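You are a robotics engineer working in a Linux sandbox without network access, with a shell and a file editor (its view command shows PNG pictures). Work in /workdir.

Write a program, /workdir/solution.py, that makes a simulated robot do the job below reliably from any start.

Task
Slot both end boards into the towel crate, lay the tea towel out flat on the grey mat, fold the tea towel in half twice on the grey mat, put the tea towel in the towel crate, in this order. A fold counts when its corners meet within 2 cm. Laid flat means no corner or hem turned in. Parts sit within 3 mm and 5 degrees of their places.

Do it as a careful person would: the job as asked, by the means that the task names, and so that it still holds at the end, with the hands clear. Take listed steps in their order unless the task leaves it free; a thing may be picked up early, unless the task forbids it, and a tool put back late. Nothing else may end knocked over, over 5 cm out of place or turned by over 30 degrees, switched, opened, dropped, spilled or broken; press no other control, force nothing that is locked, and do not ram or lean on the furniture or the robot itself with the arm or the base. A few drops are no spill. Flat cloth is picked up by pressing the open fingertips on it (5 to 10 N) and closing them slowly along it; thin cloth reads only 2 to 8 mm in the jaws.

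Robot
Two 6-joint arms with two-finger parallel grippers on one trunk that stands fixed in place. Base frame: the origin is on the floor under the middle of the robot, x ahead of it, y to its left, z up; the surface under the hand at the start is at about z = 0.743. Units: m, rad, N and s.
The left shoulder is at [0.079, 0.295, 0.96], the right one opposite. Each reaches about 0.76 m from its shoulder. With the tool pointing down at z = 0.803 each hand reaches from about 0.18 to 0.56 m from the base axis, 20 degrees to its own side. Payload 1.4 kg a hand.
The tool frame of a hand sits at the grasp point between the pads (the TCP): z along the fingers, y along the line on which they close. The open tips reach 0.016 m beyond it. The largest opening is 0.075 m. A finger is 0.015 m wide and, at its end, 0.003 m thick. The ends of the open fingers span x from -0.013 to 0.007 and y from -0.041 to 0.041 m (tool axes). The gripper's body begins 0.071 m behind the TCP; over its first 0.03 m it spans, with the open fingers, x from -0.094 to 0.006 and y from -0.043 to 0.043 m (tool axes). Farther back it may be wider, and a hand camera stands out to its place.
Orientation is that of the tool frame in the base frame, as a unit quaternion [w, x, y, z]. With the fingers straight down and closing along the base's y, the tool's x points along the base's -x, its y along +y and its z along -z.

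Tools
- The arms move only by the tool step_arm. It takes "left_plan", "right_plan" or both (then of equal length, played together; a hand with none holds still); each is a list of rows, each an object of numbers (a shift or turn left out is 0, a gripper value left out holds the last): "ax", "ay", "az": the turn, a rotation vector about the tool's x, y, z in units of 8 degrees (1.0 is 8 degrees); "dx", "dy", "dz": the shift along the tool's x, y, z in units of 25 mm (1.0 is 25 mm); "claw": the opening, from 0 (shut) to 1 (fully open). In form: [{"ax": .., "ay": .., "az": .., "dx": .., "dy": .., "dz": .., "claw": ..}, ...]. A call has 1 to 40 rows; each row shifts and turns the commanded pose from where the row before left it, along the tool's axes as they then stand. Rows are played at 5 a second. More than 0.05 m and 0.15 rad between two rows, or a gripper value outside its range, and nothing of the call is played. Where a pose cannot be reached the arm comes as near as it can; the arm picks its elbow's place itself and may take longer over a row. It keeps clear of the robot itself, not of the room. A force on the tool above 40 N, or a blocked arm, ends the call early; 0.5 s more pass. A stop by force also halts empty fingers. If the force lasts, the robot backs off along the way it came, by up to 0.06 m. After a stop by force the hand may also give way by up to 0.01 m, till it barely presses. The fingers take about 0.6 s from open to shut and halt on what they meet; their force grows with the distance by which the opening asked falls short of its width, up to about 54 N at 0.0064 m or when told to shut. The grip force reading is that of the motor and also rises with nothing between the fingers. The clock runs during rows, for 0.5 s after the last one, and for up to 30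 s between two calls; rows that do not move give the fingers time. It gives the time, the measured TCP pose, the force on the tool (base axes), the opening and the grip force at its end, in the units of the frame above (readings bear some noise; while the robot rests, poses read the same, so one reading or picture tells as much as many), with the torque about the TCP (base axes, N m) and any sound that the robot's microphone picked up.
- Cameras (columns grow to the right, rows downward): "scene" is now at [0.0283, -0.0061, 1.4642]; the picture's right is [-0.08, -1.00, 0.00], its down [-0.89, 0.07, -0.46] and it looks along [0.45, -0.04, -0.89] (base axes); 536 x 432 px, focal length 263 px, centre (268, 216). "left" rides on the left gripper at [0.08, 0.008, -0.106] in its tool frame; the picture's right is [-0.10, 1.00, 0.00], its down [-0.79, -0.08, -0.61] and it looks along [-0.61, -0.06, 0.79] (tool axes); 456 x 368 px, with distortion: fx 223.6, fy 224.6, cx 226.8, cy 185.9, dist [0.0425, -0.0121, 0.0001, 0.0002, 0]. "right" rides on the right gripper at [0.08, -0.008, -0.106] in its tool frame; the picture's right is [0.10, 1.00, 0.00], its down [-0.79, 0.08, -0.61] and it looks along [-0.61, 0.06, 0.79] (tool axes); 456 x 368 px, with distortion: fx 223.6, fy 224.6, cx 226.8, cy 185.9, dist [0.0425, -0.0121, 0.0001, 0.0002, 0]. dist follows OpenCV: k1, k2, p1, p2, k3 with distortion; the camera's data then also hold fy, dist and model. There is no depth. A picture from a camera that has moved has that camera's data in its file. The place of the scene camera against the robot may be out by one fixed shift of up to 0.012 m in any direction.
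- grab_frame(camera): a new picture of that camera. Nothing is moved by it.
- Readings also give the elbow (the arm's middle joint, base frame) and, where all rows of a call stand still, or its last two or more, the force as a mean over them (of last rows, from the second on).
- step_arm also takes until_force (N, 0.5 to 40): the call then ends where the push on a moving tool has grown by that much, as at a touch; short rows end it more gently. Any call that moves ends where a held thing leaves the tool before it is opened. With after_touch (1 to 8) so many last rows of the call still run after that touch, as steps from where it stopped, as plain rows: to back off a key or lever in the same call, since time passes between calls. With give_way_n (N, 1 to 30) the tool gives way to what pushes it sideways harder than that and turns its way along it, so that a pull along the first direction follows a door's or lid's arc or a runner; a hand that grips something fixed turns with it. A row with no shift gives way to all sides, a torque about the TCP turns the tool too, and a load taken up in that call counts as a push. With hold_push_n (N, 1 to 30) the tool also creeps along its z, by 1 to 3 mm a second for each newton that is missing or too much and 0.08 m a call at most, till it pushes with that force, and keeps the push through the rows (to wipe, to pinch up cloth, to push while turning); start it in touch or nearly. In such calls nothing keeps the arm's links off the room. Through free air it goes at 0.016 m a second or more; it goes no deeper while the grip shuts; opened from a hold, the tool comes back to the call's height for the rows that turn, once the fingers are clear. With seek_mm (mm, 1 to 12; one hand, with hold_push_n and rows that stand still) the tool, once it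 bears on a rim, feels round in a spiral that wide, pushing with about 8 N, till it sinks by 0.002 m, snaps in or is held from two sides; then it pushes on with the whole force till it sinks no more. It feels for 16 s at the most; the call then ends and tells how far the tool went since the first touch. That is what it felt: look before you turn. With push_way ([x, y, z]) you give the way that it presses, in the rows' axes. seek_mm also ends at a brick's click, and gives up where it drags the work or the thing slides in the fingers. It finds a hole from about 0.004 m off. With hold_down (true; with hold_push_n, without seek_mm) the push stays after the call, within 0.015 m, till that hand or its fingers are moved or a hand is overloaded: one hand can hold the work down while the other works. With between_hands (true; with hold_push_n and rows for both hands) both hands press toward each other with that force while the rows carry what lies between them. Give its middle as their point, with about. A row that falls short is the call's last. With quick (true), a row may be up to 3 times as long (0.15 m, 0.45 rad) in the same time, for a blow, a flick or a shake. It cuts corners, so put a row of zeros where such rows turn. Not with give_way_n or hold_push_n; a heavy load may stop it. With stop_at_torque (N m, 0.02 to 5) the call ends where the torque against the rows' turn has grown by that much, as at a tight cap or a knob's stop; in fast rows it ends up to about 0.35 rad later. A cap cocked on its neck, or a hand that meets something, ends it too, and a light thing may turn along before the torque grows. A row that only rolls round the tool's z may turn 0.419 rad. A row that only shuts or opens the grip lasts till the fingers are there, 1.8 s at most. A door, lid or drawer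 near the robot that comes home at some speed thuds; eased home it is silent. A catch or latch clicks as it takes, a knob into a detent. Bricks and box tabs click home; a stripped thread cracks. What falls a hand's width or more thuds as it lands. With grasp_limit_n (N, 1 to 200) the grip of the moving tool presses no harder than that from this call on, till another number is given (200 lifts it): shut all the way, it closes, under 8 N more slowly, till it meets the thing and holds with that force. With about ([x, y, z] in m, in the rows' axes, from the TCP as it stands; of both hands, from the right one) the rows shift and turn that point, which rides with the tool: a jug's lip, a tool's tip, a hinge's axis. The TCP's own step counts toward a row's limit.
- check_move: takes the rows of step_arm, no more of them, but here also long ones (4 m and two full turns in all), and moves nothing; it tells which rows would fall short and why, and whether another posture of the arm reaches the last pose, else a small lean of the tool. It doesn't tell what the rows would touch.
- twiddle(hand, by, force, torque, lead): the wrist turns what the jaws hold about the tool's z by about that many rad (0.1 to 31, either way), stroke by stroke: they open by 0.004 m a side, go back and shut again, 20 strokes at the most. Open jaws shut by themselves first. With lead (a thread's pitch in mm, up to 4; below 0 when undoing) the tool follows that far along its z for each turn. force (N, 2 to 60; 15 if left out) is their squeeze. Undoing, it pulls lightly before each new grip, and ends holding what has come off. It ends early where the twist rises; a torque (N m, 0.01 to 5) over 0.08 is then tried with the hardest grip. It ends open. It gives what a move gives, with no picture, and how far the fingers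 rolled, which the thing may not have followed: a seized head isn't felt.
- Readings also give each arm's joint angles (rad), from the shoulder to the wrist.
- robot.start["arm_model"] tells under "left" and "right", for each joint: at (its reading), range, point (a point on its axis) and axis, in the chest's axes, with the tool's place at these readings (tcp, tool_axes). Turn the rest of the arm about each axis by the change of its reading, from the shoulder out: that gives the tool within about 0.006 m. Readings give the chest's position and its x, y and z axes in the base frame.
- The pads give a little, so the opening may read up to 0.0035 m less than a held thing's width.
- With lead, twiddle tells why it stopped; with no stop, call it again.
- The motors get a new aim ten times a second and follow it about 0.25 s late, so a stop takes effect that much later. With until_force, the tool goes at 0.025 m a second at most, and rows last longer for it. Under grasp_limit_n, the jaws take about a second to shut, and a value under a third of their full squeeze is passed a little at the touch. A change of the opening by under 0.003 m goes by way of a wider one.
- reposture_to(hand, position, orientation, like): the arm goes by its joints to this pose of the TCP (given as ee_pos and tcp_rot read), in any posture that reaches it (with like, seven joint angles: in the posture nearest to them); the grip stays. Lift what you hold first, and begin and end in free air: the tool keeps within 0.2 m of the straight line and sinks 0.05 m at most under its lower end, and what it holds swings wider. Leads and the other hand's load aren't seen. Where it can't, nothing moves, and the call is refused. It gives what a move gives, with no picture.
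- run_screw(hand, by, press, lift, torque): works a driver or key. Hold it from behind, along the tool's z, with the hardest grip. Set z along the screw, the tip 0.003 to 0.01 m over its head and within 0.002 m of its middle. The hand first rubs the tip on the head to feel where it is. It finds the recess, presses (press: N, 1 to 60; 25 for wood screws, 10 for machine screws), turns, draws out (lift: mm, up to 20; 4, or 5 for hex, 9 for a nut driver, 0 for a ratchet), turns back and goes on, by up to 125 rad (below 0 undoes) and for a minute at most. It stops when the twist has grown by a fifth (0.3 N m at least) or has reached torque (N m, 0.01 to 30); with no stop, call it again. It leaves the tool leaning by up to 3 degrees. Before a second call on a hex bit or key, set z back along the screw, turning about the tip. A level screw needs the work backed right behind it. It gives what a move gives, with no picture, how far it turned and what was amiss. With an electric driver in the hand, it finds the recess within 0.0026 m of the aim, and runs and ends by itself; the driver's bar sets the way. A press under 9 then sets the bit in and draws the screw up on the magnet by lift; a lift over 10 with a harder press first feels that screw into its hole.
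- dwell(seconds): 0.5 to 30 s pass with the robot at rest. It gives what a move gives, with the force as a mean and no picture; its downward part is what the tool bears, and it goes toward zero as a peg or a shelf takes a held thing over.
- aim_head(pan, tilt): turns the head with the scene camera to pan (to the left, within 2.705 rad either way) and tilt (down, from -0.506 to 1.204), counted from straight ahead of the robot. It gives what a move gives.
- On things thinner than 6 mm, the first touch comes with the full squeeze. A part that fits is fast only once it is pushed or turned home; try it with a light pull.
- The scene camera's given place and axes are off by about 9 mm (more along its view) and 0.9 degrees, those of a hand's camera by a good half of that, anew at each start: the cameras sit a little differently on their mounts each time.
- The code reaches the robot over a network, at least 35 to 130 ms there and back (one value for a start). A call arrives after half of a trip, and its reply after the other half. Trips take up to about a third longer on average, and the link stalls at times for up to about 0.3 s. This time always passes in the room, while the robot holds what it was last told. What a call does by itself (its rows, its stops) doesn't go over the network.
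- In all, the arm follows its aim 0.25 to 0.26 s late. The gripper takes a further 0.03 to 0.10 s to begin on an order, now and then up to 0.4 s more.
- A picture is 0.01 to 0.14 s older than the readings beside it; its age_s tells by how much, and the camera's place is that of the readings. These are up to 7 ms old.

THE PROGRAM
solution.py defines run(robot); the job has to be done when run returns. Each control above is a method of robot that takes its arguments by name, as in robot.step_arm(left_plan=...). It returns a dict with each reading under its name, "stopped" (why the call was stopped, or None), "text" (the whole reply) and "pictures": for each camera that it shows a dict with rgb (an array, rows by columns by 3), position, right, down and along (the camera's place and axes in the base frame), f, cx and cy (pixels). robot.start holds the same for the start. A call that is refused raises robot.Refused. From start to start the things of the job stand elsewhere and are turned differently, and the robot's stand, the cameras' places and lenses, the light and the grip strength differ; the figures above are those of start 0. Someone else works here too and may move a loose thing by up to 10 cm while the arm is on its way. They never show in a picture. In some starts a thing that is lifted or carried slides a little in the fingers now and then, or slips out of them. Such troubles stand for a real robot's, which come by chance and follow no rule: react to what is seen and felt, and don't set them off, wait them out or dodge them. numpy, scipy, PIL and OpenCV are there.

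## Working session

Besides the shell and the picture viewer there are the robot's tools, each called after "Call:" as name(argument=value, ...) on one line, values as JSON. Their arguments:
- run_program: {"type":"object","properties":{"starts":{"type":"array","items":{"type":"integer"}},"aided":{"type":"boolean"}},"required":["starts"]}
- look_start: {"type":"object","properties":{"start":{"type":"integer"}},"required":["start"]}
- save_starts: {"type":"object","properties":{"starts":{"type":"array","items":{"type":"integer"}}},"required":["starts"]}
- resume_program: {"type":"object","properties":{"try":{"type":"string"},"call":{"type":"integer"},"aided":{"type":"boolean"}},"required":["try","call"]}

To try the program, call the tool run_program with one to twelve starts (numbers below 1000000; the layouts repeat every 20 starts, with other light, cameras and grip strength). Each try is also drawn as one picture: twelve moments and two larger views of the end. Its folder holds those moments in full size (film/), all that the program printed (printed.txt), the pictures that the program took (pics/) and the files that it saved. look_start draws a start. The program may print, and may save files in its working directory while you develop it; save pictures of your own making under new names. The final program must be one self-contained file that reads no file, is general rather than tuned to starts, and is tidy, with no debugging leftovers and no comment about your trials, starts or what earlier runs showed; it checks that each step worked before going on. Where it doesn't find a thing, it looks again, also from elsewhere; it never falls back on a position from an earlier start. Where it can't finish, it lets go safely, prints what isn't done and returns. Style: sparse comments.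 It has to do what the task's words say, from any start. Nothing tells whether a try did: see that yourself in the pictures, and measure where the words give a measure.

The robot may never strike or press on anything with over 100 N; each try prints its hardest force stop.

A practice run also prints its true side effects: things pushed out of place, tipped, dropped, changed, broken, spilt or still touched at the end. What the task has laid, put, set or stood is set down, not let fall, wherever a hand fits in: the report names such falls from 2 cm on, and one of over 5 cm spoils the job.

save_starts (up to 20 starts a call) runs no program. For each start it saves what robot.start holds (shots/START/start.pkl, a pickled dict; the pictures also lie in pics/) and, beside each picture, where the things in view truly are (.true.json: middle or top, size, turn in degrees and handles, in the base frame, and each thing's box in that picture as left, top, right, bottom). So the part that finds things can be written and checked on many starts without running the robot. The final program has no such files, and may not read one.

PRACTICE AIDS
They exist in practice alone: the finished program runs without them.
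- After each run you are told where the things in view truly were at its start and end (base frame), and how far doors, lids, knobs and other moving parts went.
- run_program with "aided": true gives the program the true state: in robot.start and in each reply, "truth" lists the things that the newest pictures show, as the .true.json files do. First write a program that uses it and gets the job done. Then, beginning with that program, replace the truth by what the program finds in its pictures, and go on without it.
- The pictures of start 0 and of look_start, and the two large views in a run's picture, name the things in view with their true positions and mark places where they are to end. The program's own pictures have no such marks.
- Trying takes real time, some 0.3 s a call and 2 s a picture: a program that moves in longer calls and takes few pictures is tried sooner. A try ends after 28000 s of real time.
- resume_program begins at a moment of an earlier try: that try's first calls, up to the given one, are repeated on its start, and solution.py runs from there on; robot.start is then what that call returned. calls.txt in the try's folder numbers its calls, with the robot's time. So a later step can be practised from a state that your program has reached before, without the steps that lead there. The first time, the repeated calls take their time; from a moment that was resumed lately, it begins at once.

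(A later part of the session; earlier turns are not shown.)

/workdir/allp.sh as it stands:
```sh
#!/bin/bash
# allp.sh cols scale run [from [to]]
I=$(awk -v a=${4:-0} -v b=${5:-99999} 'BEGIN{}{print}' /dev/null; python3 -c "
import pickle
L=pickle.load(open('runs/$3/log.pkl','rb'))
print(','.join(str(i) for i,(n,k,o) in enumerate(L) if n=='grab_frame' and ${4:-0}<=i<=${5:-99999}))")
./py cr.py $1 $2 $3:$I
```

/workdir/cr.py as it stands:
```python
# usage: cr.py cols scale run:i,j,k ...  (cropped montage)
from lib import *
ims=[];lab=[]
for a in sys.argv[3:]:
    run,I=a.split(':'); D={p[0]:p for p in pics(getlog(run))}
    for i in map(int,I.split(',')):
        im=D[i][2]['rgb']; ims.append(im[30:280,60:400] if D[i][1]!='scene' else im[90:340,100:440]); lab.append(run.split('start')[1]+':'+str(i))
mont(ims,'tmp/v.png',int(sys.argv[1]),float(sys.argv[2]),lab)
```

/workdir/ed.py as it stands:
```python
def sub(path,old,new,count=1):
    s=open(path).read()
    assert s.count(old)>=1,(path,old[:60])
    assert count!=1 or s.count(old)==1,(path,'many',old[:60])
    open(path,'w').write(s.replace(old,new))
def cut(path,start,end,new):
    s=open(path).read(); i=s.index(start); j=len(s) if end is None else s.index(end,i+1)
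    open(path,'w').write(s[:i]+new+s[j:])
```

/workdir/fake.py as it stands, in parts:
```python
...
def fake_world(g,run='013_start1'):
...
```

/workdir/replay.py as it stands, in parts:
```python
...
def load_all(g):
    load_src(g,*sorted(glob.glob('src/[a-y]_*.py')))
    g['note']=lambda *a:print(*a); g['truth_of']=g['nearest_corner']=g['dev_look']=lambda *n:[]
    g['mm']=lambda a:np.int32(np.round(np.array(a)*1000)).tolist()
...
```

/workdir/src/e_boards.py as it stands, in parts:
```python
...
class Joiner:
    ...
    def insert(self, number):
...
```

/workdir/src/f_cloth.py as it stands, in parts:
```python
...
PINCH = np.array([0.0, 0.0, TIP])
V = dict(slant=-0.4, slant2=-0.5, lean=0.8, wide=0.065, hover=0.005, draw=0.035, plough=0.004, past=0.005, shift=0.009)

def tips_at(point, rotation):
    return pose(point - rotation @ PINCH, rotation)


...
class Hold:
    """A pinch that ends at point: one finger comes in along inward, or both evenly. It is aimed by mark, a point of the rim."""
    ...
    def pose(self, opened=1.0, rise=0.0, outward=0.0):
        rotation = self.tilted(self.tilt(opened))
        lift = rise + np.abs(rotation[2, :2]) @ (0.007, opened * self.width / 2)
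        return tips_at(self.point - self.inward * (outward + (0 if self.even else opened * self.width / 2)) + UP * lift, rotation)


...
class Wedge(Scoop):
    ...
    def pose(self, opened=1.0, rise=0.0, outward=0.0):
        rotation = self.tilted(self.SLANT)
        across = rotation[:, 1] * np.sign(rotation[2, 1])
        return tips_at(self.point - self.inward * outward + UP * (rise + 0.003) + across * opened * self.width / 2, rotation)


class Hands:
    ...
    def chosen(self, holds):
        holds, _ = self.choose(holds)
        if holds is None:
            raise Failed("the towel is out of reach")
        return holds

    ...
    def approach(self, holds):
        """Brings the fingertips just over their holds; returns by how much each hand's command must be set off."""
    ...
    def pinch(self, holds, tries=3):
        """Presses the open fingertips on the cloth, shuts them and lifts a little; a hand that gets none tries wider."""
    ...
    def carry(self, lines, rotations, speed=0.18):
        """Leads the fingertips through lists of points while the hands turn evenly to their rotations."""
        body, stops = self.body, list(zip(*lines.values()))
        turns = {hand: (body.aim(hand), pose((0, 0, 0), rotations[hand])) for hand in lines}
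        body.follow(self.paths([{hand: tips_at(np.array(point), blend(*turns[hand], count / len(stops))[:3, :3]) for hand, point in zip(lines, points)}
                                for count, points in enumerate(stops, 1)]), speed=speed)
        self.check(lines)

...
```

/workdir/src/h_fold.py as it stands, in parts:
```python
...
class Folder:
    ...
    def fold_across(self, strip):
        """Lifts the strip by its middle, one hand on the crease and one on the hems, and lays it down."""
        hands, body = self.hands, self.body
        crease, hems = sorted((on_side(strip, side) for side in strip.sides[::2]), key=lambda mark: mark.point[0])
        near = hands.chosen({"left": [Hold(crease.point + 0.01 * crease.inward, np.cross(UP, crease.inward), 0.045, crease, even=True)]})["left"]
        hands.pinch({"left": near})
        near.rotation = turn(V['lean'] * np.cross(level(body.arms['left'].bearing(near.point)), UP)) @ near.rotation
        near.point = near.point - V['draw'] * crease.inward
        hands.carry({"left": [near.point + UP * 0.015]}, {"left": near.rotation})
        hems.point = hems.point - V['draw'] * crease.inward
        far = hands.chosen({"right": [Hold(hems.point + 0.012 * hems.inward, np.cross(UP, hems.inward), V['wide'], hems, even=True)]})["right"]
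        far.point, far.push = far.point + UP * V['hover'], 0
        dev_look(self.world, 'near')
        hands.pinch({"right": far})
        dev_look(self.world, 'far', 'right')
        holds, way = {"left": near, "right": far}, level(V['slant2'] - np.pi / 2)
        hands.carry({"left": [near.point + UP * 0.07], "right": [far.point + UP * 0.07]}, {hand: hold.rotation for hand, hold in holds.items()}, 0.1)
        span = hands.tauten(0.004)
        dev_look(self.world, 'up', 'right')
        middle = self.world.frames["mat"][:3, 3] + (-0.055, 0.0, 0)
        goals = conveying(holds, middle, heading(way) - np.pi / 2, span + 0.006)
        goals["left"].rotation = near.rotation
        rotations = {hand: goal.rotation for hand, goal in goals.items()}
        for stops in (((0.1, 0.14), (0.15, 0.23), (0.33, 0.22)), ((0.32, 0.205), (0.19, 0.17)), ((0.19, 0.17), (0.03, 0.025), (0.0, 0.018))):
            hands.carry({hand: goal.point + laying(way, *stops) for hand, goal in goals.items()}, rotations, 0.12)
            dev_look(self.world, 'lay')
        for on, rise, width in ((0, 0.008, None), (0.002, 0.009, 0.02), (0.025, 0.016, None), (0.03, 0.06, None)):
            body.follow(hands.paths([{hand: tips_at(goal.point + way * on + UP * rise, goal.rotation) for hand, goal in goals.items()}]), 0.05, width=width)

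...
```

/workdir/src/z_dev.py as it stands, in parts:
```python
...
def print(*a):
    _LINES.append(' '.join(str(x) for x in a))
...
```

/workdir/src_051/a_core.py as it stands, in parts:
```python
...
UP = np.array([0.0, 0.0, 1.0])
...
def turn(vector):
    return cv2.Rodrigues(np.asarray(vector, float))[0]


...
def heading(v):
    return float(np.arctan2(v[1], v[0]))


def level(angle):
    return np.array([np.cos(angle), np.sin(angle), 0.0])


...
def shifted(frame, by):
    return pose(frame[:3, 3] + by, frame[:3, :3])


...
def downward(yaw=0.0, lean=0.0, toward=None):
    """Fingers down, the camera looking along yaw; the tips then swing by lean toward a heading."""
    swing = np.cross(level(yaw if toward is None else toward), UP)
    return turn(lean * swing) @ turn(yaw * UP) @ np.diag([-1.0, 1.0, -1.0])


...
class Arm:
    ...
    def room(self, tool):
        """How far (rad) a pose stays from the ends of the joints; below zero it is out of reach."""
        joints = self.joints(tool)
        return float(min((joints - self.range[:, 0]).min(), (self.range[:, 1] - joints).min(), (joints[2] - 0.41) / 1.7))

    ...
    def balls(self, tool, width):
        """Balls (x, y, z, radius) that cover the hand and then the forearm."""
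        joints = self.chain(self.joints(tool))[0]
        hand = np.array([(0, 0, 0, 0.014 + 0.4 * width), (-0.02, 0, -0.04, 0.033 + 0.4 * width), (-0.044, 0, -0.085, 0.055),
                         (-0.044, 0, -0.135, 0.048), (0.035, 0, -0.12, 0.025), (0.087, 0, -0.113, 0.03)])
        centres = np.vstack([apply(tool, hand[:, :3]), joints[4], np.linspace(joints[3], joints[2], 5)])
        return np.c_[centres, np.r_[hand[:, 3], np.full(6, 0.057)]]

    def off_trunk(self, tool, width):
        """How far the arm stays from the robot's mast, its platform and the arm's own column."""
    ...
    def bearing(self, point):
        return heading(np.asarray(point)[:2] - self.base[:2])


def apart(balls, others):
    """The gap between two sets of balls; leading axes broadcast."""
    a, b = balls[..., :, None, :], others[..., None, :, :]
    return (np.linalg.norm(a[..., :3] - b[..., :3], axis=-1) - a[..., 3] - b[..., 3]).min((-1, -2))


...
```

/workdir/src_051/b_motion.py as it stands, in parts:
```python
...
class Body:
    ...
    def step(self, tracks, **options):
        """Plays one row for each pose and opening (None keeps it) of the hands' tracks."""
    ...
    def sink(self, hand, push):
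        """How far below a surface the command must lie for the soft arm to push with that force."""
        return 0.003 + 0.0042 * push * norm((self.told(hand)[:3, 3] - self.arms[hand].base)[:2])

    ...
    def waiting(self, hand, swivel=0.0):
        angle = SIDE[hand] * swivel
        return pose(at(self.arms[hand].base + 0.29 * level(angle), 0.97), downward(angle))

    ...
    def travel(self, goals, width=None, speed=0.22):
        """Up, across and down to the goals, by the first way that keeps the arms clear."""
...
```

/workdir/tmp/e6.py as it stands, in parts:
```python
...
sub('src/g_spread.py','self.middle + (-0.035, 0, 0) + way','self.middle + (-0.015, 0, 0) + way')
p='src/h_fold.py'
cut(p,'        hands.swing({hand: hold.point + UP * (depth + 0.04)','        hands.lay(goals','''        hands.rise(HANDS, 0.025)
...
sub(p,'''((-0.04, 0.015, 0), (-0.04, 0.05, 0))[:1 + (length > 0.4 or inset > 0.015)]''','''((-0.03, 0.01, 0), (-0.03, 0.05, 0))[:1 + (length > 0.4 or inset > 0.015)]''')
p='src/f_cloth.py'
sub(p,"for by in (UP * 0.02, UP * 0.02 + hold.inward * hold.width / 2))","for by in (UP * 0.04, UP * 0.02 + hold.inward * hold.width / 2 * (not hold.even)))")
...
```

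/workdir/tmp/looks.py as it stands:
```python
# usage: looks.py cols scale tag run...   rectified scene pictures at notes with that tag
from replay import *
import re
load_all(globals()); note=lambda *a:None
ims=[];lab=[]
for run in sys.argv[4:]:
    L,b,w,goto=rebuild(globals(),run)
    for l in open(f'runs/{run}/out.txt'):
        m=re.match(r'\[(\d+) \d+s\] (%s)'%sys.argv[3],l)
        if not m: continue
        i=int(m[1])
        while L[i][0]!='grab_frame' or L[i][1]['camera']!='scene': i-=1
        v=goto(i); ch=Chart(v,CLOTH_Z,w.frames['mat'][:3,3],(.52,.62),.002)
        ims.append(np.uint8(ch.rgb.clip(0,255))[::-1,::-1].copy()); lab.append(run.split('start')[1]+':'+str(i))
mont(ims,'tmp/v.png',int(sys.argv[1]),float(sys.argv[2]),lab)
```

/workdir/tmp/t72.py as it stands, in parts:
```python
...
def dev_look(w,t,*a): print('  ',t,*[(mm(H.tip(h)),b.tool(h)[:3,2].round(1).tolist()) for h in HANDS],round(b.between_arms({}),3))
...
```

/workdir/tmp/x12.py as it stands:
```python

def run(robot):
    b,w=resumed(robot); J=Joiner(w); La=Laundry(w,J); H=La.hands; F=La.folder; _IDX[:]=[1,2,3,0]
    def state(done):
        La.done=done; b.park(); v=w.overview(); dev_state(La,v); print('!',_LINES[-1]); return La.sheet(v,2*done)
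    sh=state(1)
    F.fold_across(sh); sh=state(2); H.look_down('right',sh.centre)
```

```bash
cd /workdir && cat > tmp/t73.py <<'E'
from fake import *
load_all(globals()); note=lambda *a:None
L,b,w,goto,R=fake_world(globals(),'040_start12')
A=b.arms
for slant in (-0.2,-0.4,-0.55):
  u=level(slant); near=np.array([.30,0.0,.76]); far=near+.13*u-(0,0,.01)
  print('slant',slant)
  for fl in (0,-.17):
    F=tips_at(far,downward(slant,fl)); print(' far lean',fl,'room',round(A['right'].room(F),2))
    for lean in (0,.2,.4):
      row=[]
      for tilt in (0,.3,.5,.7,.9):
        N=tips_at(near,turn(-tilt*u)@downward(slant,lean))
        row.append('%4d %4d %.2f |'%(1000*apart(A['left'].balls(N,0),A['right'].balls(F,.06)),1000*A['left'].off_trunk(N,0),A['left'].room(N)))
      print('   lean',lean,*row)
E
./py tmp/t73.py; sed -n '/^def downward/,/^def /p' src/a_core.py; grep -n "PLATFORM =" src/a_core.py
```

```text
slant -0.2
 far lean 0 room 0.4
   lean 0  -66   39 0.70 |  -47   47 0.84 |  -27   52 0.91 |   -7   50 0.89 |   12   49 0.69 |
   lean 0.2  -62   16 0.83 |  -44   22 0.97 |  -24   22 0.87 |   -4   21 0.77 |   16   22 0.71 |
   lean 0.4  -42   -7 0.95 |  -30   -6 0.79 |  -14   -5 0.67 |    4   -2 0.57 |   23    0 0.52 |
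 far lean -0.17 room 0.18
   lean 0  -48   39 0.70 |  -33   47 0.84 |  -16   52 0.91 |    2   50 0.89 |   22   49 0.69 |
   lean 0.2  -35   16 0.83 |  -24   22 0.97 |   -8   22 0.87 |   10   21 0.77 |   29   22 0.71 |
   lean 0.4  -16   -7 0.95 |   -7   -6 0.79 |    5   -5 0.67 |   22   -2 0.57 |   40    0 0.52 |
slant -0.4
 far lean 0 room 0.52
   lean 0  -66   44 0.68 |  -47   59 0.78 |  -27   67 0.82 |   -7   70 0.85 |   12   73 0.64 |
   lean 0.2  -62   22 0.83 |  -44   34 0.93 |  -24   37 0.98 |   -4   40 0.91 |   16   45 0.70 |
   lean 0.4  -42   -1 0.97 |  -30    5 0.83 |  -14   10 0.74 |    4   15 0.69 |   23   19 0.66 |
 far lean -0.17 room 0.4
   lean 0  -48   44 0.68 |  -33   59 0.78 |  -16   67 0.82 |    2   70 0.85 |   22   73 0.64 |
   lean 0.2  -35   22 0.83 |  -24   34 0.93 |   -8   37 0.98 |   10   40 0.91 |   29   45 0.70 |
   lean 0.4  -16   -1 0.97 |   -7    5 0.83 |    5   10 0.74 |   22   15 0.69 |   40   19 0.66 |
slant -0.55
 far lean 0 room 0.62
   lean 0  -66   42 0.67 |  -47   69 0.74 |  -27   80 0.76 |   -7   86 0.76 |   12   93 0.64 |
   lean 0.2  -62   30 0.83 |  -44   44 0.90 |  -24   51 0.93 |   -4   57 0.86 |   16   64 0.65 |
   lean 0.4  -42    6 0.98 |  -30   17 0.86 |  -14   24 0.82 |    4   31 0.79 |   23   37 0.71 |
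 far lean -0.17 room 0.52
   lean 0  -48   42 0.67 |  -33   69 0.74 |  -16   80 0.76 |    2   86 0.76 |   22   93 0.64 |
   lean 0.2  -35   30 0.83 |  -24   44 0.90 |   -8   51 0.93 |   10   57 0.86 |   29   64 0.65 |
   lean 0.4  -16    6 0.98 |   -7   17 0.86 |    5   24 0.82 |   22   31 0.79 |   40   37 0.71 |
def downward(yaw=0.0, lean=0.0, toward=None):
    """Fingers down, the camera looking along yaw; the tips then swing by lean toward a heading."""
    swing = np.cross(level(yaw if toward is None else toward), UP)
    return turn(lean * swing) @ turn(yaw * UP) @ np.diag([-1.0, 1.0, -1.0])


# ---------------------------------------------------------------- kinematics

class Arm:
    """Closed-form inverse kinematics: a swivel, three joints in one plane, a side swing and a roll."""

    def __init__(self, model, chest):
        self.used = [i for i, axis in enumerate(model["axis"]) if norm(axis) > 0.5]
        self.rest = np.array(model["at"])[self.used]
        self.range = np.array(model["range"])[self.used]
        self.points = points = apply(chest, np.array(model["point"])[self.used])
        self.axes = axes = np.array([chest[:3, :3] @ unit(model["axis"][i]) for i in self.used])
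        self.tool = chest @ pose(model["tcp"], Rotation.from_matrix(np.array(model["tool_axes"]).T).as_matrix())
        self.base = points[0]
        wrist = points[5] + axes[5] * ((points[4] - points[5]) @ axes[5])
        self.wrist = apply(inverse(self.tool), wrist)
        out = level(heading(wrist - self.base))
        self.shoulder = np.array([(points[1] - self.base) @ out, points[1, 2]])
        self.links = [norm(points[2] - points[1]), norm(points[3] - points[2]), norm(wrist - points[3])]
        across = np.cross(UP, out)
        swing = unit(np.cross(wrist - points[3], across))
        self.signs = np.sign([axes[0] @ UP, *(axes[1:4] @ across), axes[4] @ swing, axes[5] @ self.tool[:3, 2]])
        self.zero = self.rest - self.signs * self.angles(self.tool)

    def angles(self, tool):
        wrist = apply(tool, self.wrist)
        swivel = heading(wrist - self.base)
        out = level(swivel)
        across = np.array([-out[1], out[0], 0.0])
        pointing = tool[:3, 2]
        pitch = np.arctan2(pointing @ out, pointing[2])
        reach = np.array([(wrist - self.base) @ out, wrist[2]]) - self.shoulder
        reach -= self.links[2] * np.array([np.sin(pitch), np.cos(pitch)])
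        upper, fore = self.links[:2]
        cosine = np.clip((reach @ reach - upper ** 2 - fore ** 2) / (2 * upper * fore), -0.999, 0.987)
        elbow = np.arccos(cosine)
        lift = np.arctan2(*reach) - np.arctan2(fore * np.sin(elbow), upper + fore * cosine)
        swing = UP * np.sin(pitch) - out * np.cos(pitch)
        roll = np.arctan2(tool[:3, 1] @ swing, -tool[:3, 0] @ swing)
        return np.array([swivel, lift, elbow, pitch - lift - elbow, np.arcsin(np.clip(pointing @ across, -1, 1)), roll])

    def joints(self, tool):
        middle = self.range.mean(1)
        return middle + wrap(self.zero + self.signs * self.angles(tool) - middle)

    def room(self, tool):
        """How far (rad) a pose stays from the ends of the joints; below zero it is out of reach."""
        joints = self.joints(tool)
        return float(min((joints - self.range[:, 0]).min(), (self.range[:, 1] - joints).min(), (joints[2] - 0.41) / 1.7))

    def nearest(self, tool):
        """The pose itself, or one close to it that the joints allow."""
        return tool if self.room(tool) > 0.01 else self.forward(self.joints(tool).clip(self.range[:, 0] + 0.01, self.range[:, 1] - 0.01))

    def chain(self, joints):
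        """The places and axes of the joints, and the pose of the tool."""
        frame, points, axes = np.eye(4), [], []
        for point, axis, angle in zip(self.points, self.axes, joints - self.rest):
            points.append(apply(frame, point))
            axes.append(frame[:3, :3] @ axis)
            spin = turn(axis * angle)
            frame = frame @ pose(point - spin @ point, spin)
        return np.array(points), np.array(axes), frame @ self.tool

    def forward(self, joints):
        return self.chain(joints)[2]

    def balls(self, tool, width):
        """Balls (x, y, z, radius) that cover the hand and then the forearm."""
        joints = self.chain(self.joints(tool))[0]
        hand = np.array([(0, 0, 0, 0.014 + 0.4 * width), (-0.02, 0, -0.04, 0.033 + 0.4 * width), (-0.044, 0, -0.085, 0.055),
                         (-0.044, 0, -0.135, 0.048), (0.035, 0, -0.12, 0.025), (0.087, 0, -0.113, 0.03)])
        centres = np.vstack([apply(tool, hand[:, :3]), joints[4], np.linspace(joints[3], joints[2], 5)])
        return np.c_[centres, np.r_[hand[:, 3], np.full(6, 0.057)]]

    def off_trunk(self, tool, width):
        """How far the arm stays from the robot's mast, its platform and the arm's own column."""
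        balls = self.balls(tool, width)
        mast = np.linalg.norm(np.maximum(np.abs(balls[:, :2]) - (0.145, 0.07), 0), axis=1) - np.minimum(balls[:, 3], 0.045)
        above = np.maximum(balls[:7, 2] - self.shoulder[1], 0)
        column = np.linalg.norm(np.c_[balls[:7, :2] - self.base[:2], above], axis=1) - balls[:7, 3] - 0.075
        fingers = apply(tool, [(x, side * (width / 2 + 0.027), TIP) for x in (-0.094, 0.007) for side in (-1, 1)])
        balls = np.vstack([balls[2:], np.c_[fingers, np.zeros(4)]])
        beyond = balls[:, [0, 2]] - PLATFORM
        platform = np.linalg.norm(np.maximum(beyond, 0), axis=1) + np.minimum(beyond.max(1), 0) - balls[:, 3]
        return float(min(mast.min(), column.min(), platform.min()))

    def bearing(self, point):
        return heading(np.asarray(point)[:2] - self.base[:2])


def apart(balls, others):
16:PLATFORM = np.array([0.156, 0.83])
```

```bash
cd /workdir && cat > tmp/e.py <<'E'
from ed import *
cut('src/h_fold.py','''        near.rotation = turn(V['lean']''','''        hems.point = hems.point''','''        leaned = turn(V['lean'] * np.cross(level(body.arms['left'].bearing(near.point)), UP)) @ near.rotation
        near.point = near.point - V['draw'] * crease.inward
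        hands.carry({"left": [near.point + UP * 0.015]}, {"left": near.rotation}, 0.05)
        dev_look(self.world, 'drawn', 'left')
        near.rotation = turn(-0.85 * crease.inward) @ downward(heading(crease.inward), 0.25)
        hands.carry({"left": [near.point + UP * 0.015]}, {"left": near.rotation})
''')
sub('src/h_fold.py','goals["left"].rotation = near.rotation','goals["left"].rotation = leaned')
E
python3 -c "import sys;sys.path.insert(0,'.');exec(open('tmp/e.py').read())"; ./mkres tmp/x12.py 055_start1:18
```

```text
(no output)
```

Call:
resume_program(try="055_start1", call=275, aided=true)

```text
start 1: the program ran to its end; ended at 597 s after 34 calls; force stops 0; side effects: none; picture: runs/062_start1/film.png
truly, at the start (base frame, m): end board middle [0.223, 0.329, 0.778], turned -82.0 degrees; end board middle [0.273, 0.336, 0.778], turned -82.0 degrees; tea towel middle [0.498, 0.309, 0.759], its own corners [[0.451, 0.386, 0.741], [0.403, 0.274, 0.741], [0.595, 0.3, 0.741], [0.554, 0.376, 0.741]], 24% lying open; grey mat top [0.445, -0.07, 0.743], turned -90.0 degrees; towel crate top [0.405, -0.465, 0.748], turned -90.0 degrees; board rest middle [0.248, 0.332, 0.75], turned -82.0 degrees
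truly, at the end (base frame, m): end board middle [0.234, -0.469, 0.781], turned 90.0 degrees; end board middle [0.564, -0.473, 0.781], turned -90.0 degrees; tea towel middle [0.419, 0.006, 0.75], its own corners [[0.542, 0.029, 0.751], [0.543, 0.025, 0.752], [0.532, 0.046, 0.744], [0.527, 0.076, 0.745]], 27% lying open; grey mat top [0.445, -0.07, 0.743], turned -90.0 degrees; board rest middle [0.247, 0.332, 0.75], turned -82.0 degrees
! [2 533s] STATE 1 0.52 [438, 444, 156, 163] lt,rt,rb-lb [[10, 5], [-419, 17], [-423, 9]] gaps [11, 9, 434]
! [32 592s] STATE 2 0.26 [195, 190, 148, 178] lt,rt,rb-lb [[-3, 3], [8, -18], [29, -40]] gaps [4, 30, 53]
wall 121 cpu 2
```

```bash
cd /workdir && cat runs/062_start1/out.txt | cut -c1-200 | grep -v '^!'; ./allp.sh 5 1.1 062_start1 5
```

```text
[2 533s] STATE 1 0.52 [438, 444, 156, 163] lt,rt,rb-lb [[10, 5], [-419, 17], [-423, 9]] gaps [11, 9, 434]
[6 548s] pinch {'left': ([321, 3], 65, 0.045, 0.0, 'c0:240', 0.003)}
[8 550s] drawn [[503, 118, 761], [511, 123, 763], [357, -219, 745], [352, -224, 744]] 0.47
[10 552s] near [[494, 119, 761], [502, 125, 763], [358, -219, 745], [352, -224, 744]] 0.46
[14 568s] pinch {'right': ([420, -37], -116, 0.065, 0.0, 'c0:155', 0.0044)}
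[15 568s] far [[497, 98, 760], [505, 103, 763], [369, -213, 745], [352, -224, 744]] 0.45
[19 572s] taut 0.0154 0.1318
[20 572s] up [[501, 75, 754], [503, 78, 757], [382, -192, 745], [364, -204, 744]] 0.39
[22 577s] lay [[628, 206, 805], [635, 188, 815], [603, 193, 776], [597, 199, 759]] 0.08
[24 579s] lay [[573, 121, 758], [581, 105, 759], [560, 112, 744], [563, 154, 745]] 0.11
[26 582s] lay [[543, 38, 752], [545, 33, 752], [534, 55, 744], [529, 85, 745]] 0.24
[32 592s] STATE 2 0.26 [195, 190, 148, 178] lt,rt,rb-lb [[-3, 3], [8, -18], [29, -40]] gaps [4, 30, 53]
```

View /workdir/tmp/v.png

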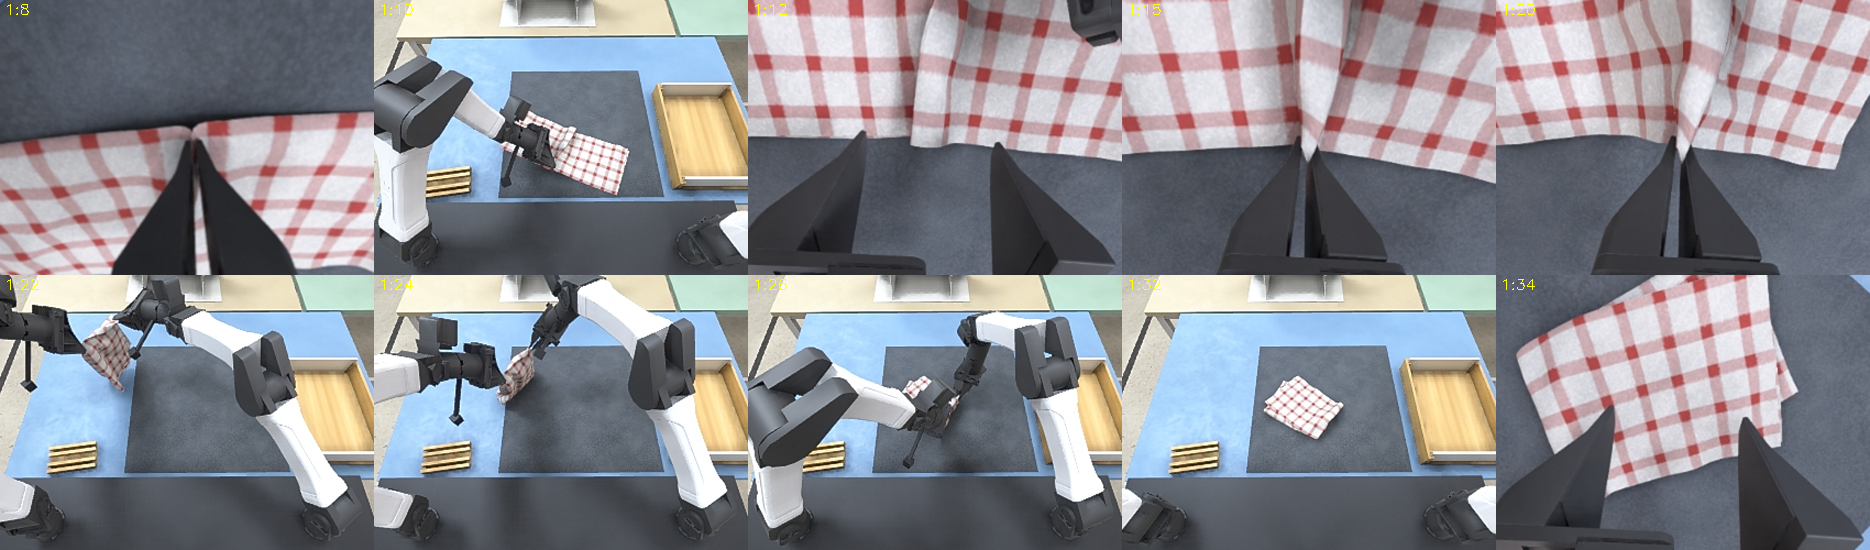

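```bash
cd /workdir && for r in runs/052_*; do awk -v r=${r##*start} '/FLAT/{p=$0; sub(/.*plough.: /,"",p); sub(/,.*/,"",p)} /STATE 1/{s=$0; sub(/.*-lb /,"",s); sub(/ gaps.*/,"",s); g=0} /scooped/{g++} /STATE 2/{t=$0; sub(/.*STATE 2 /,"",t); sub(/lt,rt,rb-lb /,"",t); if(s!="") print r,p,"g"g,s," -> ",t, $1; s=""} /STATE 3/{t=$0; sub(/.*STATE 3 /,"",t); print "      crate",t}' $r/out.txt; done
```

```text
100 0.006 g1 [[-6, -1], [-442, 5], [-432, 0]]  ->  0.26 [206, 236, 170, 142] [[-4, 3], [16, -1], [-9, -7]] gaps [5, 25, 25] [269
101 0.006 g1 [[-3, -3], [-438, 5], [-437, 2]]  ->  0.26 [201, 239, 169, 147] [[-5, 1], [21, 0], [7, -8]] gaps [5, 16, 25] [302
102 0.003 g1 [[-5, 2], [-443, 5], [-437, 4]]  ->  0.27 [204, 232, 170, 151] [[-6, 5], [12, 0], [-3, -3]] gaps [8, 15, 19] [209
102 0.003 g1 [[2, 3], [-432, 3], [-435, 8]]  ->  0.28 [198, 225, 173, 164] [[3, 3], [13, 6], [-56, 4]] gaps [4, 68, 68] [319
103 0.006 g1 [[-9, 19], [-445, 16], [-437, 14]]  ->  0.25 [206, 216, 167, 139] [[-9, 18], [1, 15], [-20, -3]] gaps [20, 27, 27] [230
103 0.006 g1 [[3, 3], [-431, 0], [-434, -2]]  ->  0.28 [225, 235, 169, 151] [[4, 2], [28, -2], [-7, -5]] gaps [4, 35, 35] [454
104 0.003 g1 [[-9, 18], [-443, 17], [-437, 13]]  ->  0.26 [210, 227, 168, 153] [[-6, 18], [6, 12], [-5, 10]] gaps [19, 10, 19] [232
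      crate 0.26 [213, 218, 163, 153] lt,rt,rb-lb [[-7, 12], [-1, 7], [-19, 11]] gaps [13, 18, 22]
107 0.003 g1 [[-6, 3], [-442, 3], [-438, 6]]  ->  0.27 [210, 229, 171, 155] [[-9, 5], [6, 8], [-13, 5]] gaps [10, 19, 19] [222
107 0.006 g1 [[14, 5], [-405, -4], [-436, -17]]  ->  0.27 [224, 222, 165, 157] [[12, 5], [11, 3], [19, -14]] gaps [13, 19, 24] [359
108 0.003 g1 [[-3, 5], [-437, 4], [-435, 0]]  ->  0.27 [217, 222, 171, 138] [[-8, 9], [18, 3], [15, -2]] gaps [12, 6, 27] [290
108 0.006 g1 [[-3, 3], [-437, 4], [-433, 3]]  ->  0.27 [193, 231, 172, 149] [[-8, 6], [28, -3], [20, -5]] gaps [10, 8, 37] [419
110 0.003 g1 [[4, 8], [-432, 7], [-433, 6]]  ->  0.26 [203, 209, 171, 167] [[3, 7], [-35, 1], [-46, 2]] gaps [7, 12, 49] [414
      crate 0.26 [214, 214, 168, 153] lt,rt,rb-lb [[-7, 11], [-48, 3], [-57, 7]] gaps [13, 9, 57]
111 0.003 g1 [[-21, 52], [-457, 52], [-433, 52]]  ->  0.32 [209, 261, 187, 141] [[-25, 51], [5, 38], [-208, 49]] gaps [57, 213, 214] [325
111 0.006 g1 [[3, 10], [-433, 11], [-436, 12]]  ->  0.27 [215, 222, 167, 156] [[2, 10], [-32, -19], [-24, 3]] gaps [10, 23, 45] [412
```

```bash
cd /workdir && sed -e 's/(.52,.62),.002/(.26,.34),.001/' -e "s/w.frames\['mat'\]\[:3,3\]/Hands(w).outline(v).points.mean(0)/" tmp/looks.py > tmp/looks2.py && ./py tmp/looks2.py 5 1.05 "STATE 2" 052_start100 052_start101 052_start102 052_start103 052_start104 052_start107 052_start108
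```

```text
(no output)
```

View /workdir/tmp/v.png

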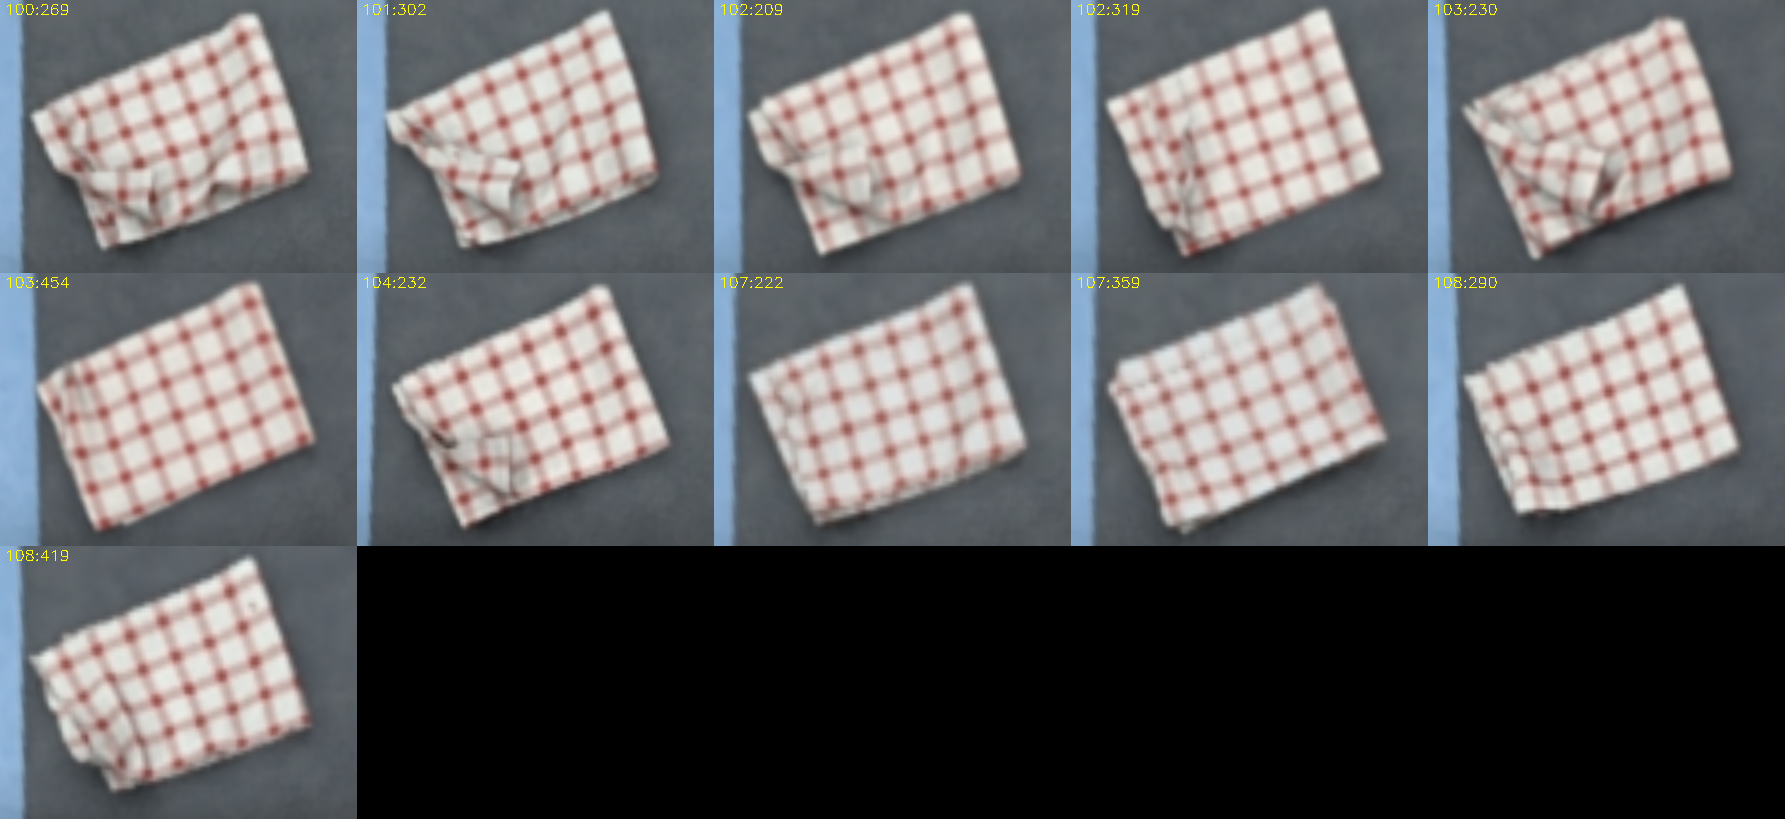

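```bash
cd /workdir && cat > tmp/e.py <<'E'
from ed import *
cut('src/h_fold.py','''        near = hands.chosen({"left"''','''        dev_look(self.world, 'far', 'right')''','''        if V['seed']:
            far = hands.chosen({"right": [Hold(hems.point + 0.012 * hems.inward, np.cross(UP, hems.inward), 0.045, hems, even=True)]})["right"]
            offset, low = hands.approach({"right": far})["right"], -body.sink("right", 7)
            left = 1 - V['seed'] / far.width
            steps = [(1, 0.008), (1, 0), (1, low), (1, low), *((share, low) for share in np.linspace(1, left, 6)), (left, low), (left, 0), (left, 0.02), (left, 0.05)]
            body.step({"right": [(shifted(far.pose(share, rise), offset), share * far.width) for share, rise in steps]})
            dev_look(self.world, 'seed', 'right')
            body.travel({"right": body.waiting("right")})
            hems = far.mark
        near = hands.chosen({"left": [Hold(crease.point + V['in'] * crease.inward, np.cross(UP, crease.inward), 0.045, crease, even=True)]})["left"]
        hands.pinch({"left": near})
        leaned = near.rotation = turn(V['lean'] * np.cross(level(body.arms['left'].bearing(near.point)), UP)) @ near.rotation
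        hands.carry({"left": [near.point + UP * 0.02]}, {"left": near.rotation})
        far = hands.chosen({"right": [Hold(hems.point + 0.012 * hems.inward, np.cross(UP, hems.inward), V['wide'], hems, even=True)]})["right"]
        far.point, far.push = far.point + UP * 0.003, V['push']
        dev_look(self.world, 'near', None)
        hands.pinch({"right": far})
''')
sub('src/f_cloth.py',"wide=0.065, hover=0.005, draw=0.035,","wide=0.028, push=1, seed=0.016,")
sub('src/f_cloth.py',"shift=0.009)","shift=0.009); V['in']=0.008")
E
python3 -c "import sys;sys.path.insert(0,'.');exec(open('tmp/e.py').read())"; ./mkres tmp/x12.py 055_start1:18
```

```text
(no output)
```

Call:
resume_program(try="055_start1", call=275, aided=true)

```text
start 1: the program ran to its end; ended at 601 s after 38 calls; force stops 0; side effects: none; picture: runs/063_start1/film.png
truly, at the start (base frame, m): end board middle [0.223, 0.329, 0.778], turned -82.0 degrees; end board middle [0.273, 0.336, 0.778], turned -82.0 degrees; tea towel middle [0.498, 0.309, 0.759], its own corners [[0.451, 0.386, 0.741], [0.403, 0.274, 0.741], [0.595, 0.3, 0.741], [0.554, 0.376, 0.741]], 24% lying open; grey mat top [0.445, -0.07, 0.743], turned -90.0 degrees; towel crate top [0.405, -0.465, 0.748], turned -90.0 degrees; board rest middle [0.248, 0.332, 0.75], turned -82.0 degrees
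truly, at the end (base frame, m): end board middle [0.234, -0.469, 0.781], turned 90.0 degrees; end board middle [0.564, -0.473, 0.781], turned -90.0 degrees; tea towel middle [0.415, 0.039, 0.751], its own corners [[0.491, 0.124, 0.759], [0.542, 0.077, 0.744], [0.533, 0.082, 0.744], [0.431, 0.177, 0.744]], 31% lying open; grey mat top [0.445, -0.07, 0.743], turned -90.0 degrees; towel crate top [0.4, -0.47, 0.748], turned -91.0 degrees; board rest middle [0.247, 0.332, 0.75], turned -82.0 degrees
! [2 533s] STATE 1 0.52 [438, 444, 156, 163] lt,rt,rb-lb [[10, 5], [-419, 17], [-423, 9]] gaps [11, 9, 434]
! [36 596s] STATE 2 0.30 [198, 214, 153, 202] lt,rt,rb-lb [[-30, 63], [-28, 53], [33, -73]] gaps [69, 139, 149]
wall 157 cpu 3
```

```bash
cd /workdir && cat runs/063_start1/out.txt | cut -c1-200 | grep -v '^!'; ./allp.sh 5 1.1 063_start1 6
```

```text
[2 533s] STATE 1 0.52 [438, 444, 156, 163] lt,rt,rb-lb [[10, 5], [-419, 17], [-423, 9]] gaps [11, 9, 434]
[7 543s] seed [[529, 132, 760], [537, 134, 763], [376, -250, 744], [356, -253, 744]] 0.5
[12 560s] pinch {'left': ([317, 5], 65, 0.045, 0.0, 'c0:243', 0.0026)}
[13 562s] near [[516, 131, 761], [525, 134, 764], [362, -235, 745], [346, -242, 744]] 0.48
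[17 572s] pinch {'right': ([450, -51], -116, 0.028, 0.0, 'c0:192', 0.0019)}
[18 572s] far [[516, 128, 760], [524, 131, 764], [366, -233, 745], [346, -242, 744]] 0.48
[23 577s] taut 0.0171 0.1383
[24 577s] up [[503, 114, 760], [511, 116, 764], [389, -211, 744], [351, -228, 744]] 0.43
[26 581s] lay [[565, 247, 742], [625, 208, 774], [611, 214, 762], [484, 215, 741]] 0.09
[28 583s] lay [[521, 198, 741], [593, 158, 744], [564, 136, 744], [454, 187, 741]] 0.17
[30 586s] lay [[493, 133, 758], [546, 86, 744], [536, 91, 744], [434, 187, 743]] 0.29
[36 596s] STATE 2 0.30 [198, 214, 153, 202] lt,rt,rb-lb [[-30, 63], [-28, 53], [33, -73]] gaps [69, 139, 149]
```

View /workdir/tmp/v.png

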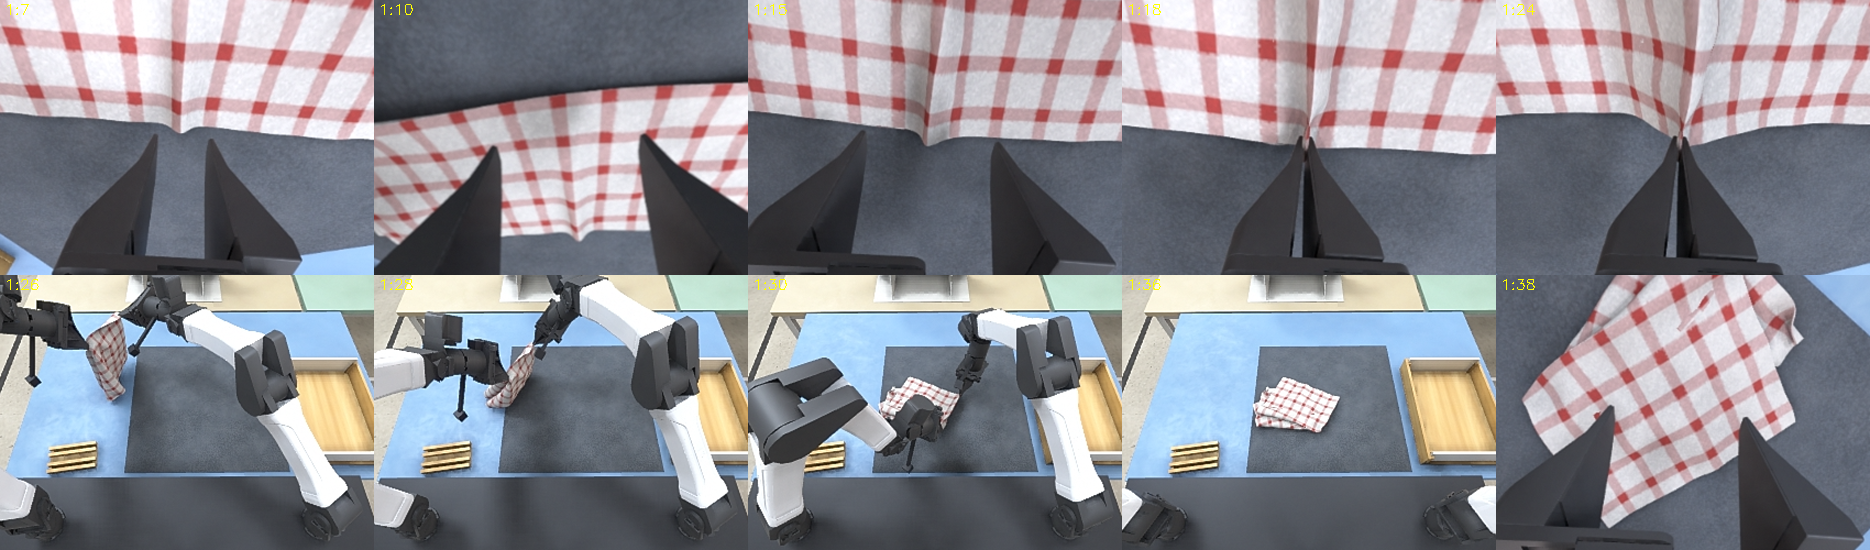

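```bash
cd /workdir && cat > tmp/e.py <<'E'
from ed import *
sub('src/h_fold.py','''        leaned = near.rotation = turn''','''        near.point, hems.point = near.point - V['draw'] * crease.inward, hems.point - V['draw'] * crease.inward
        hands.carry({"left": [near.point + UP * 0.025]}, {"left": near.rotation}, 0.05)
        leaned = near.rotation = turn''')
sub('src/h_fold.py','[near.point + UP * 0.02]}','[near.point + UP * 0.03]}')
sub('src/f_cloth.py',"wide=0.028, push=1, seed=0.016,","wide=0.038, push=3, seed=0, draw=0.014,")
E
python3 -c "import sys;sys.path.insert(0,'.');exec(open('tmp/e.py').read())"; ./mkres tmp/x12.py 055_start1:18
```

```text
(no output)
```

Call:
resume_program(try="055_start1", call=275, aided=true)

```text
start 1: the program ran to its end; ended at 552 s after 9 calls; force stops 0; side effects: tt towel is still touched; picture: runs/064_start1/film.png
truly, at the start (base frame, m): end board middle [0.223, 0.329, 0.778], turned -82.0 degrees; end board middle [0.273, 0.336, 0.778], turned -82.0 degrees; tea towel middle [0.498, 0.309, 0.759], its own corners [[0.451, 0.386, 0.741], [0.403, 0.274, 0.741], [0.595, 0.3, 0.741], [0.554, 0.376, 0.741]], 24% lying open; grey mat top [0.445, -0.07, 0.743], turned -90.0 degrees; towel crate top [0.405, -0.465, 0.748], turned -90.0 degrees; board rest middle [0.248, 0.332, 0.75], turned -82.0 degrees
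truly, at the end (base frame, m): end board middle [0.234, -0.469, 0.781], turned 90.0 degrees; end board middle [0.564, -0.473, 0.781], turned -90.0 degrees; tea towel middle [0.369, -0.029, 0.749], its own corners [[0.506, 0.115, 0.761], [0.514, 0.121, 0.764], [0.355, -0.24, 0.745], [0.348, -0.246, 0.744]], 48% lying open; grey mat top [0.445, -0.07, 0.743], turned -90.0 degrees; towel crate top [0.4, -0.47, 0.748], turned -91.0 degrees; towel crate middle [0.4, -0.47, 0.77], turned -91.0 degrees; board rest middle [0.247, 0.332, 0.75], turned -82.0 degrees
! [2 533s] STATE 1 0.52 [438, 444, 156, 163] lt,rt,rb-lb [[10, 5], [-419, 17], [-423, 9]] gaps [11, 9, 434]
CRASH         ~~~~^^^^^
  File "solution.py", line 2276, in run
    F.fold_across(sh); sh=state(2); H.look_down('right',sh.centre)
    ~~~~~~~~~~~~~^^^^
  File "solution.py", line 2089, in fold_across
    far = hands.chosen({"right": [Hold(hems.point + 0.012 * hems.inward, np.cross(UP, hems.inward), V['wide'], hems, even=True)]})["right"]
          ~~~~~~~~~~~~^^^^^^^^^^^^^^^^^^^^^^^^^^^^^^^^^^^^^^^^^^^^^^^^^^^^^^^^^^^^^^^^^^^^^^^^^^^^^^^^^^^^^^^^^^^^^^^^^^^^^^^^^^^^
  File "solution.py", line 1638, in chosen
    raise Failed("the towel is out of reach")
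<run_path>.Failed: the towel is out of reach

wall 42 cpu 1
```

```bash
cd /workdir && cat runs/064_start1/out.txt | cut -c1-200 | grep -v '^!'; ./allp.sh 4 1.1 064_start1 6
```

```text
[2 533s] STATE 1 0.52 [438, 444, 156, 163] lt,rt,rb-lb [[10, 5], [-419, 17], [-423, 9]] gaps [11, 9, 434]
[7 549s] pinch {'left': ([319, 4], 65, 0.045, 0.0, 'c0:240', 0.003)}
CRASH         ~~~~^^^^^
  File "solution.py", line 2276, in run
    F.fold_across(sh); sh=state(2); H.look_down('right',sh.centre)
    ~~~~~~~~~~~~~^^^^
  File "solution.py", line 2089, in fold_across
    far = hands.chosen({"right": [Hold(hems.point + 0.012 * hems.inward, np.cross(UP, hems.inward), V['wide'], hems, even=True)]})["right"]
          ~~~~~~~~~~~~^^^^^^^^^^^^^^^^^^^^^^^^^^^^^^^^^^^^^^^^^^^^^^^^^^^^^^^^^^^^^^^^^^^^^^^^^^^^^^^^^^^^^^^^^^^^^^^^^^^^^^^^^^^^
  File "solution.py", line 1638, in chosen
    raise Failed("the towel is out of reach")
<run_path>.Failed: the towel is out of reach
Traceback (most recent call last):
  File "/workdir/cr.py", line 6, in <module>
    for i in map(int,I.split(',')):
             ~~~^^^^^^^^^^^^^^^^^^
ValueError: invalid literal for int() with base 10: ''
```

View /workdir/tmp/v.png

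```text
The path /workdir/tmp/v.png does not exist. Please provide a valid path.
```

```bash
cd /workdir && cat > tmp/e.py <<'E'
from ed import *
sub('src/h_fold.py','''        leaned = near.rotation = turn''','''        leaned = turn''')
sub('src/h_fold.py','''        hands.carry({"left": [near.point + UP * 0.03]}''','''        near.rotation = turn(-0.8 * crease.inward) @ downward(heading(crease.inward), 0.35)
        hands.carry({"left": [near.point + UP * 0.025]}''')
sub('src/f_cloth.py',"draw=0.014,","draw=0.02,")
E
python3 -c "import sys;sys.path.insert(0,'.');exec(open('tmp/e.py').read())"; ./mkres tmp/x12.py 055_start1:18
```

```text
(no output)
```

Call:
resume_program(try="055_start1", call=275, aided=true)

```text
start 1: the program ran to its end; ended at 591 s after 32 calls; force stops 0; side effects: none; picture: runs/065_start1/film.png
truly, at the start (base frame, m): end board middle [0.223, 0.329, 0.778], turned -82.0 degrees; end board middle [0.273, 0.336, 0.778], turned -82.0 degrees; tea towel middle [0.498, 0.309, 0.759], its own corners [[0.451, 0.386, 0.741], [0.403, 0.274, 0.741], [0.595, 0.3, 0.741], [0.554, 0.376, 0.741]], 24% lying open; grey mat top [0.445, -0.07, 0.743], turned -90.0 degrees; towel crate top [0.405, -0.465, 0.748], turned -90.0 degrees; board rest middle [0.248, 0.332, 0.75], turned -82.0 degrees
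truly, at the end (base frame, m): end board middle [0.234, -0.469, 0.781], turned 90.0 degrees; end board middle [0.564, -0.473, 0.781], turned -90.0 degrees; tea towel middle [0.421, 0.018, 0.75], its own corners [[0.534, 0.071, 0.756], [0.537, 0.055, 0.746], [0.536, 0.065, 0.744], [0.507, 0.118, 0.745]], 28% lying open; grey mat top [0.445, -0.07, 0.743], turned -90.0 degrees; board rest middle [0.247, 0.332, 0.75], turned -82.0 degrees
! [2 533s] STATE 1 0.52 [438, 444, 156, 163] lt,rt,rb-lb [[10, 5], [-419, 17], [-423, 9]] gaps [11, 9, 434]
! [30 587s] STATE 2 0.26 [207, 199, 130, 167] lt,rt,rb-lb [[-14, 9], [-5, 4], [33, -43]] gaps [16, 60, 70]
wall 151 cpu 2
```

```bash
cd /workdir && cat runs/065_start1/out.txt | cut -c1-200 | grep -v '^!'; ./allp.sh 4 1.1 065_start1 6
```

```text
[2 533s] STATE 1 0.52 [438, 444, 156, 163] lt,rt,rb-lb [[10, 5], [-419, 17], [-423, 9]] gaps [11, 9, 434]
[7 550s] pinch {'left': ([319, 4], 65, 0.045, 0.0, 'c0:241', 0.0029)}
[9 553s] near [[502, 124, 761], [509, 130, 763], [358, -232, 745], [352, -235, 744]] 0.47
[13 565s] pinch {'right': ([439, -46], -116, 0.038, 0.0, 'c2:183', 0.0015)}
[14 565s] far [[512, 122, 752], [513, 122, 754], [385, -223, 744], [351, -235, 744]] 0.46
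[17 568s] taut 0.0114 0.1357
[18 568s] up [[509, 97, 753], [509, 97, 755], [400, -204, 744], [363, -218, 744]] 0.42
[20 572s] lay [[626, 212, 787], [630, 190, 800], [621, 195, 774], [581, 212, 741]] 0.07
[22 574s] lay [[578, 138, 755], [579, 119, 750], [571, 117, 744], [556, 182, 744]] 0.13
[24 578s] lay [[537, 80, 756], [540, 63, 746], [538, 74, 744], [509, 127, 745]] 0.26
[30 587s] STATE 2 0.26 [207, 199, 130, 167] lt,rt,rb-lb [[-14, 9], [-5, 4], [33, -43]] gaps [16, 60, 70]
```

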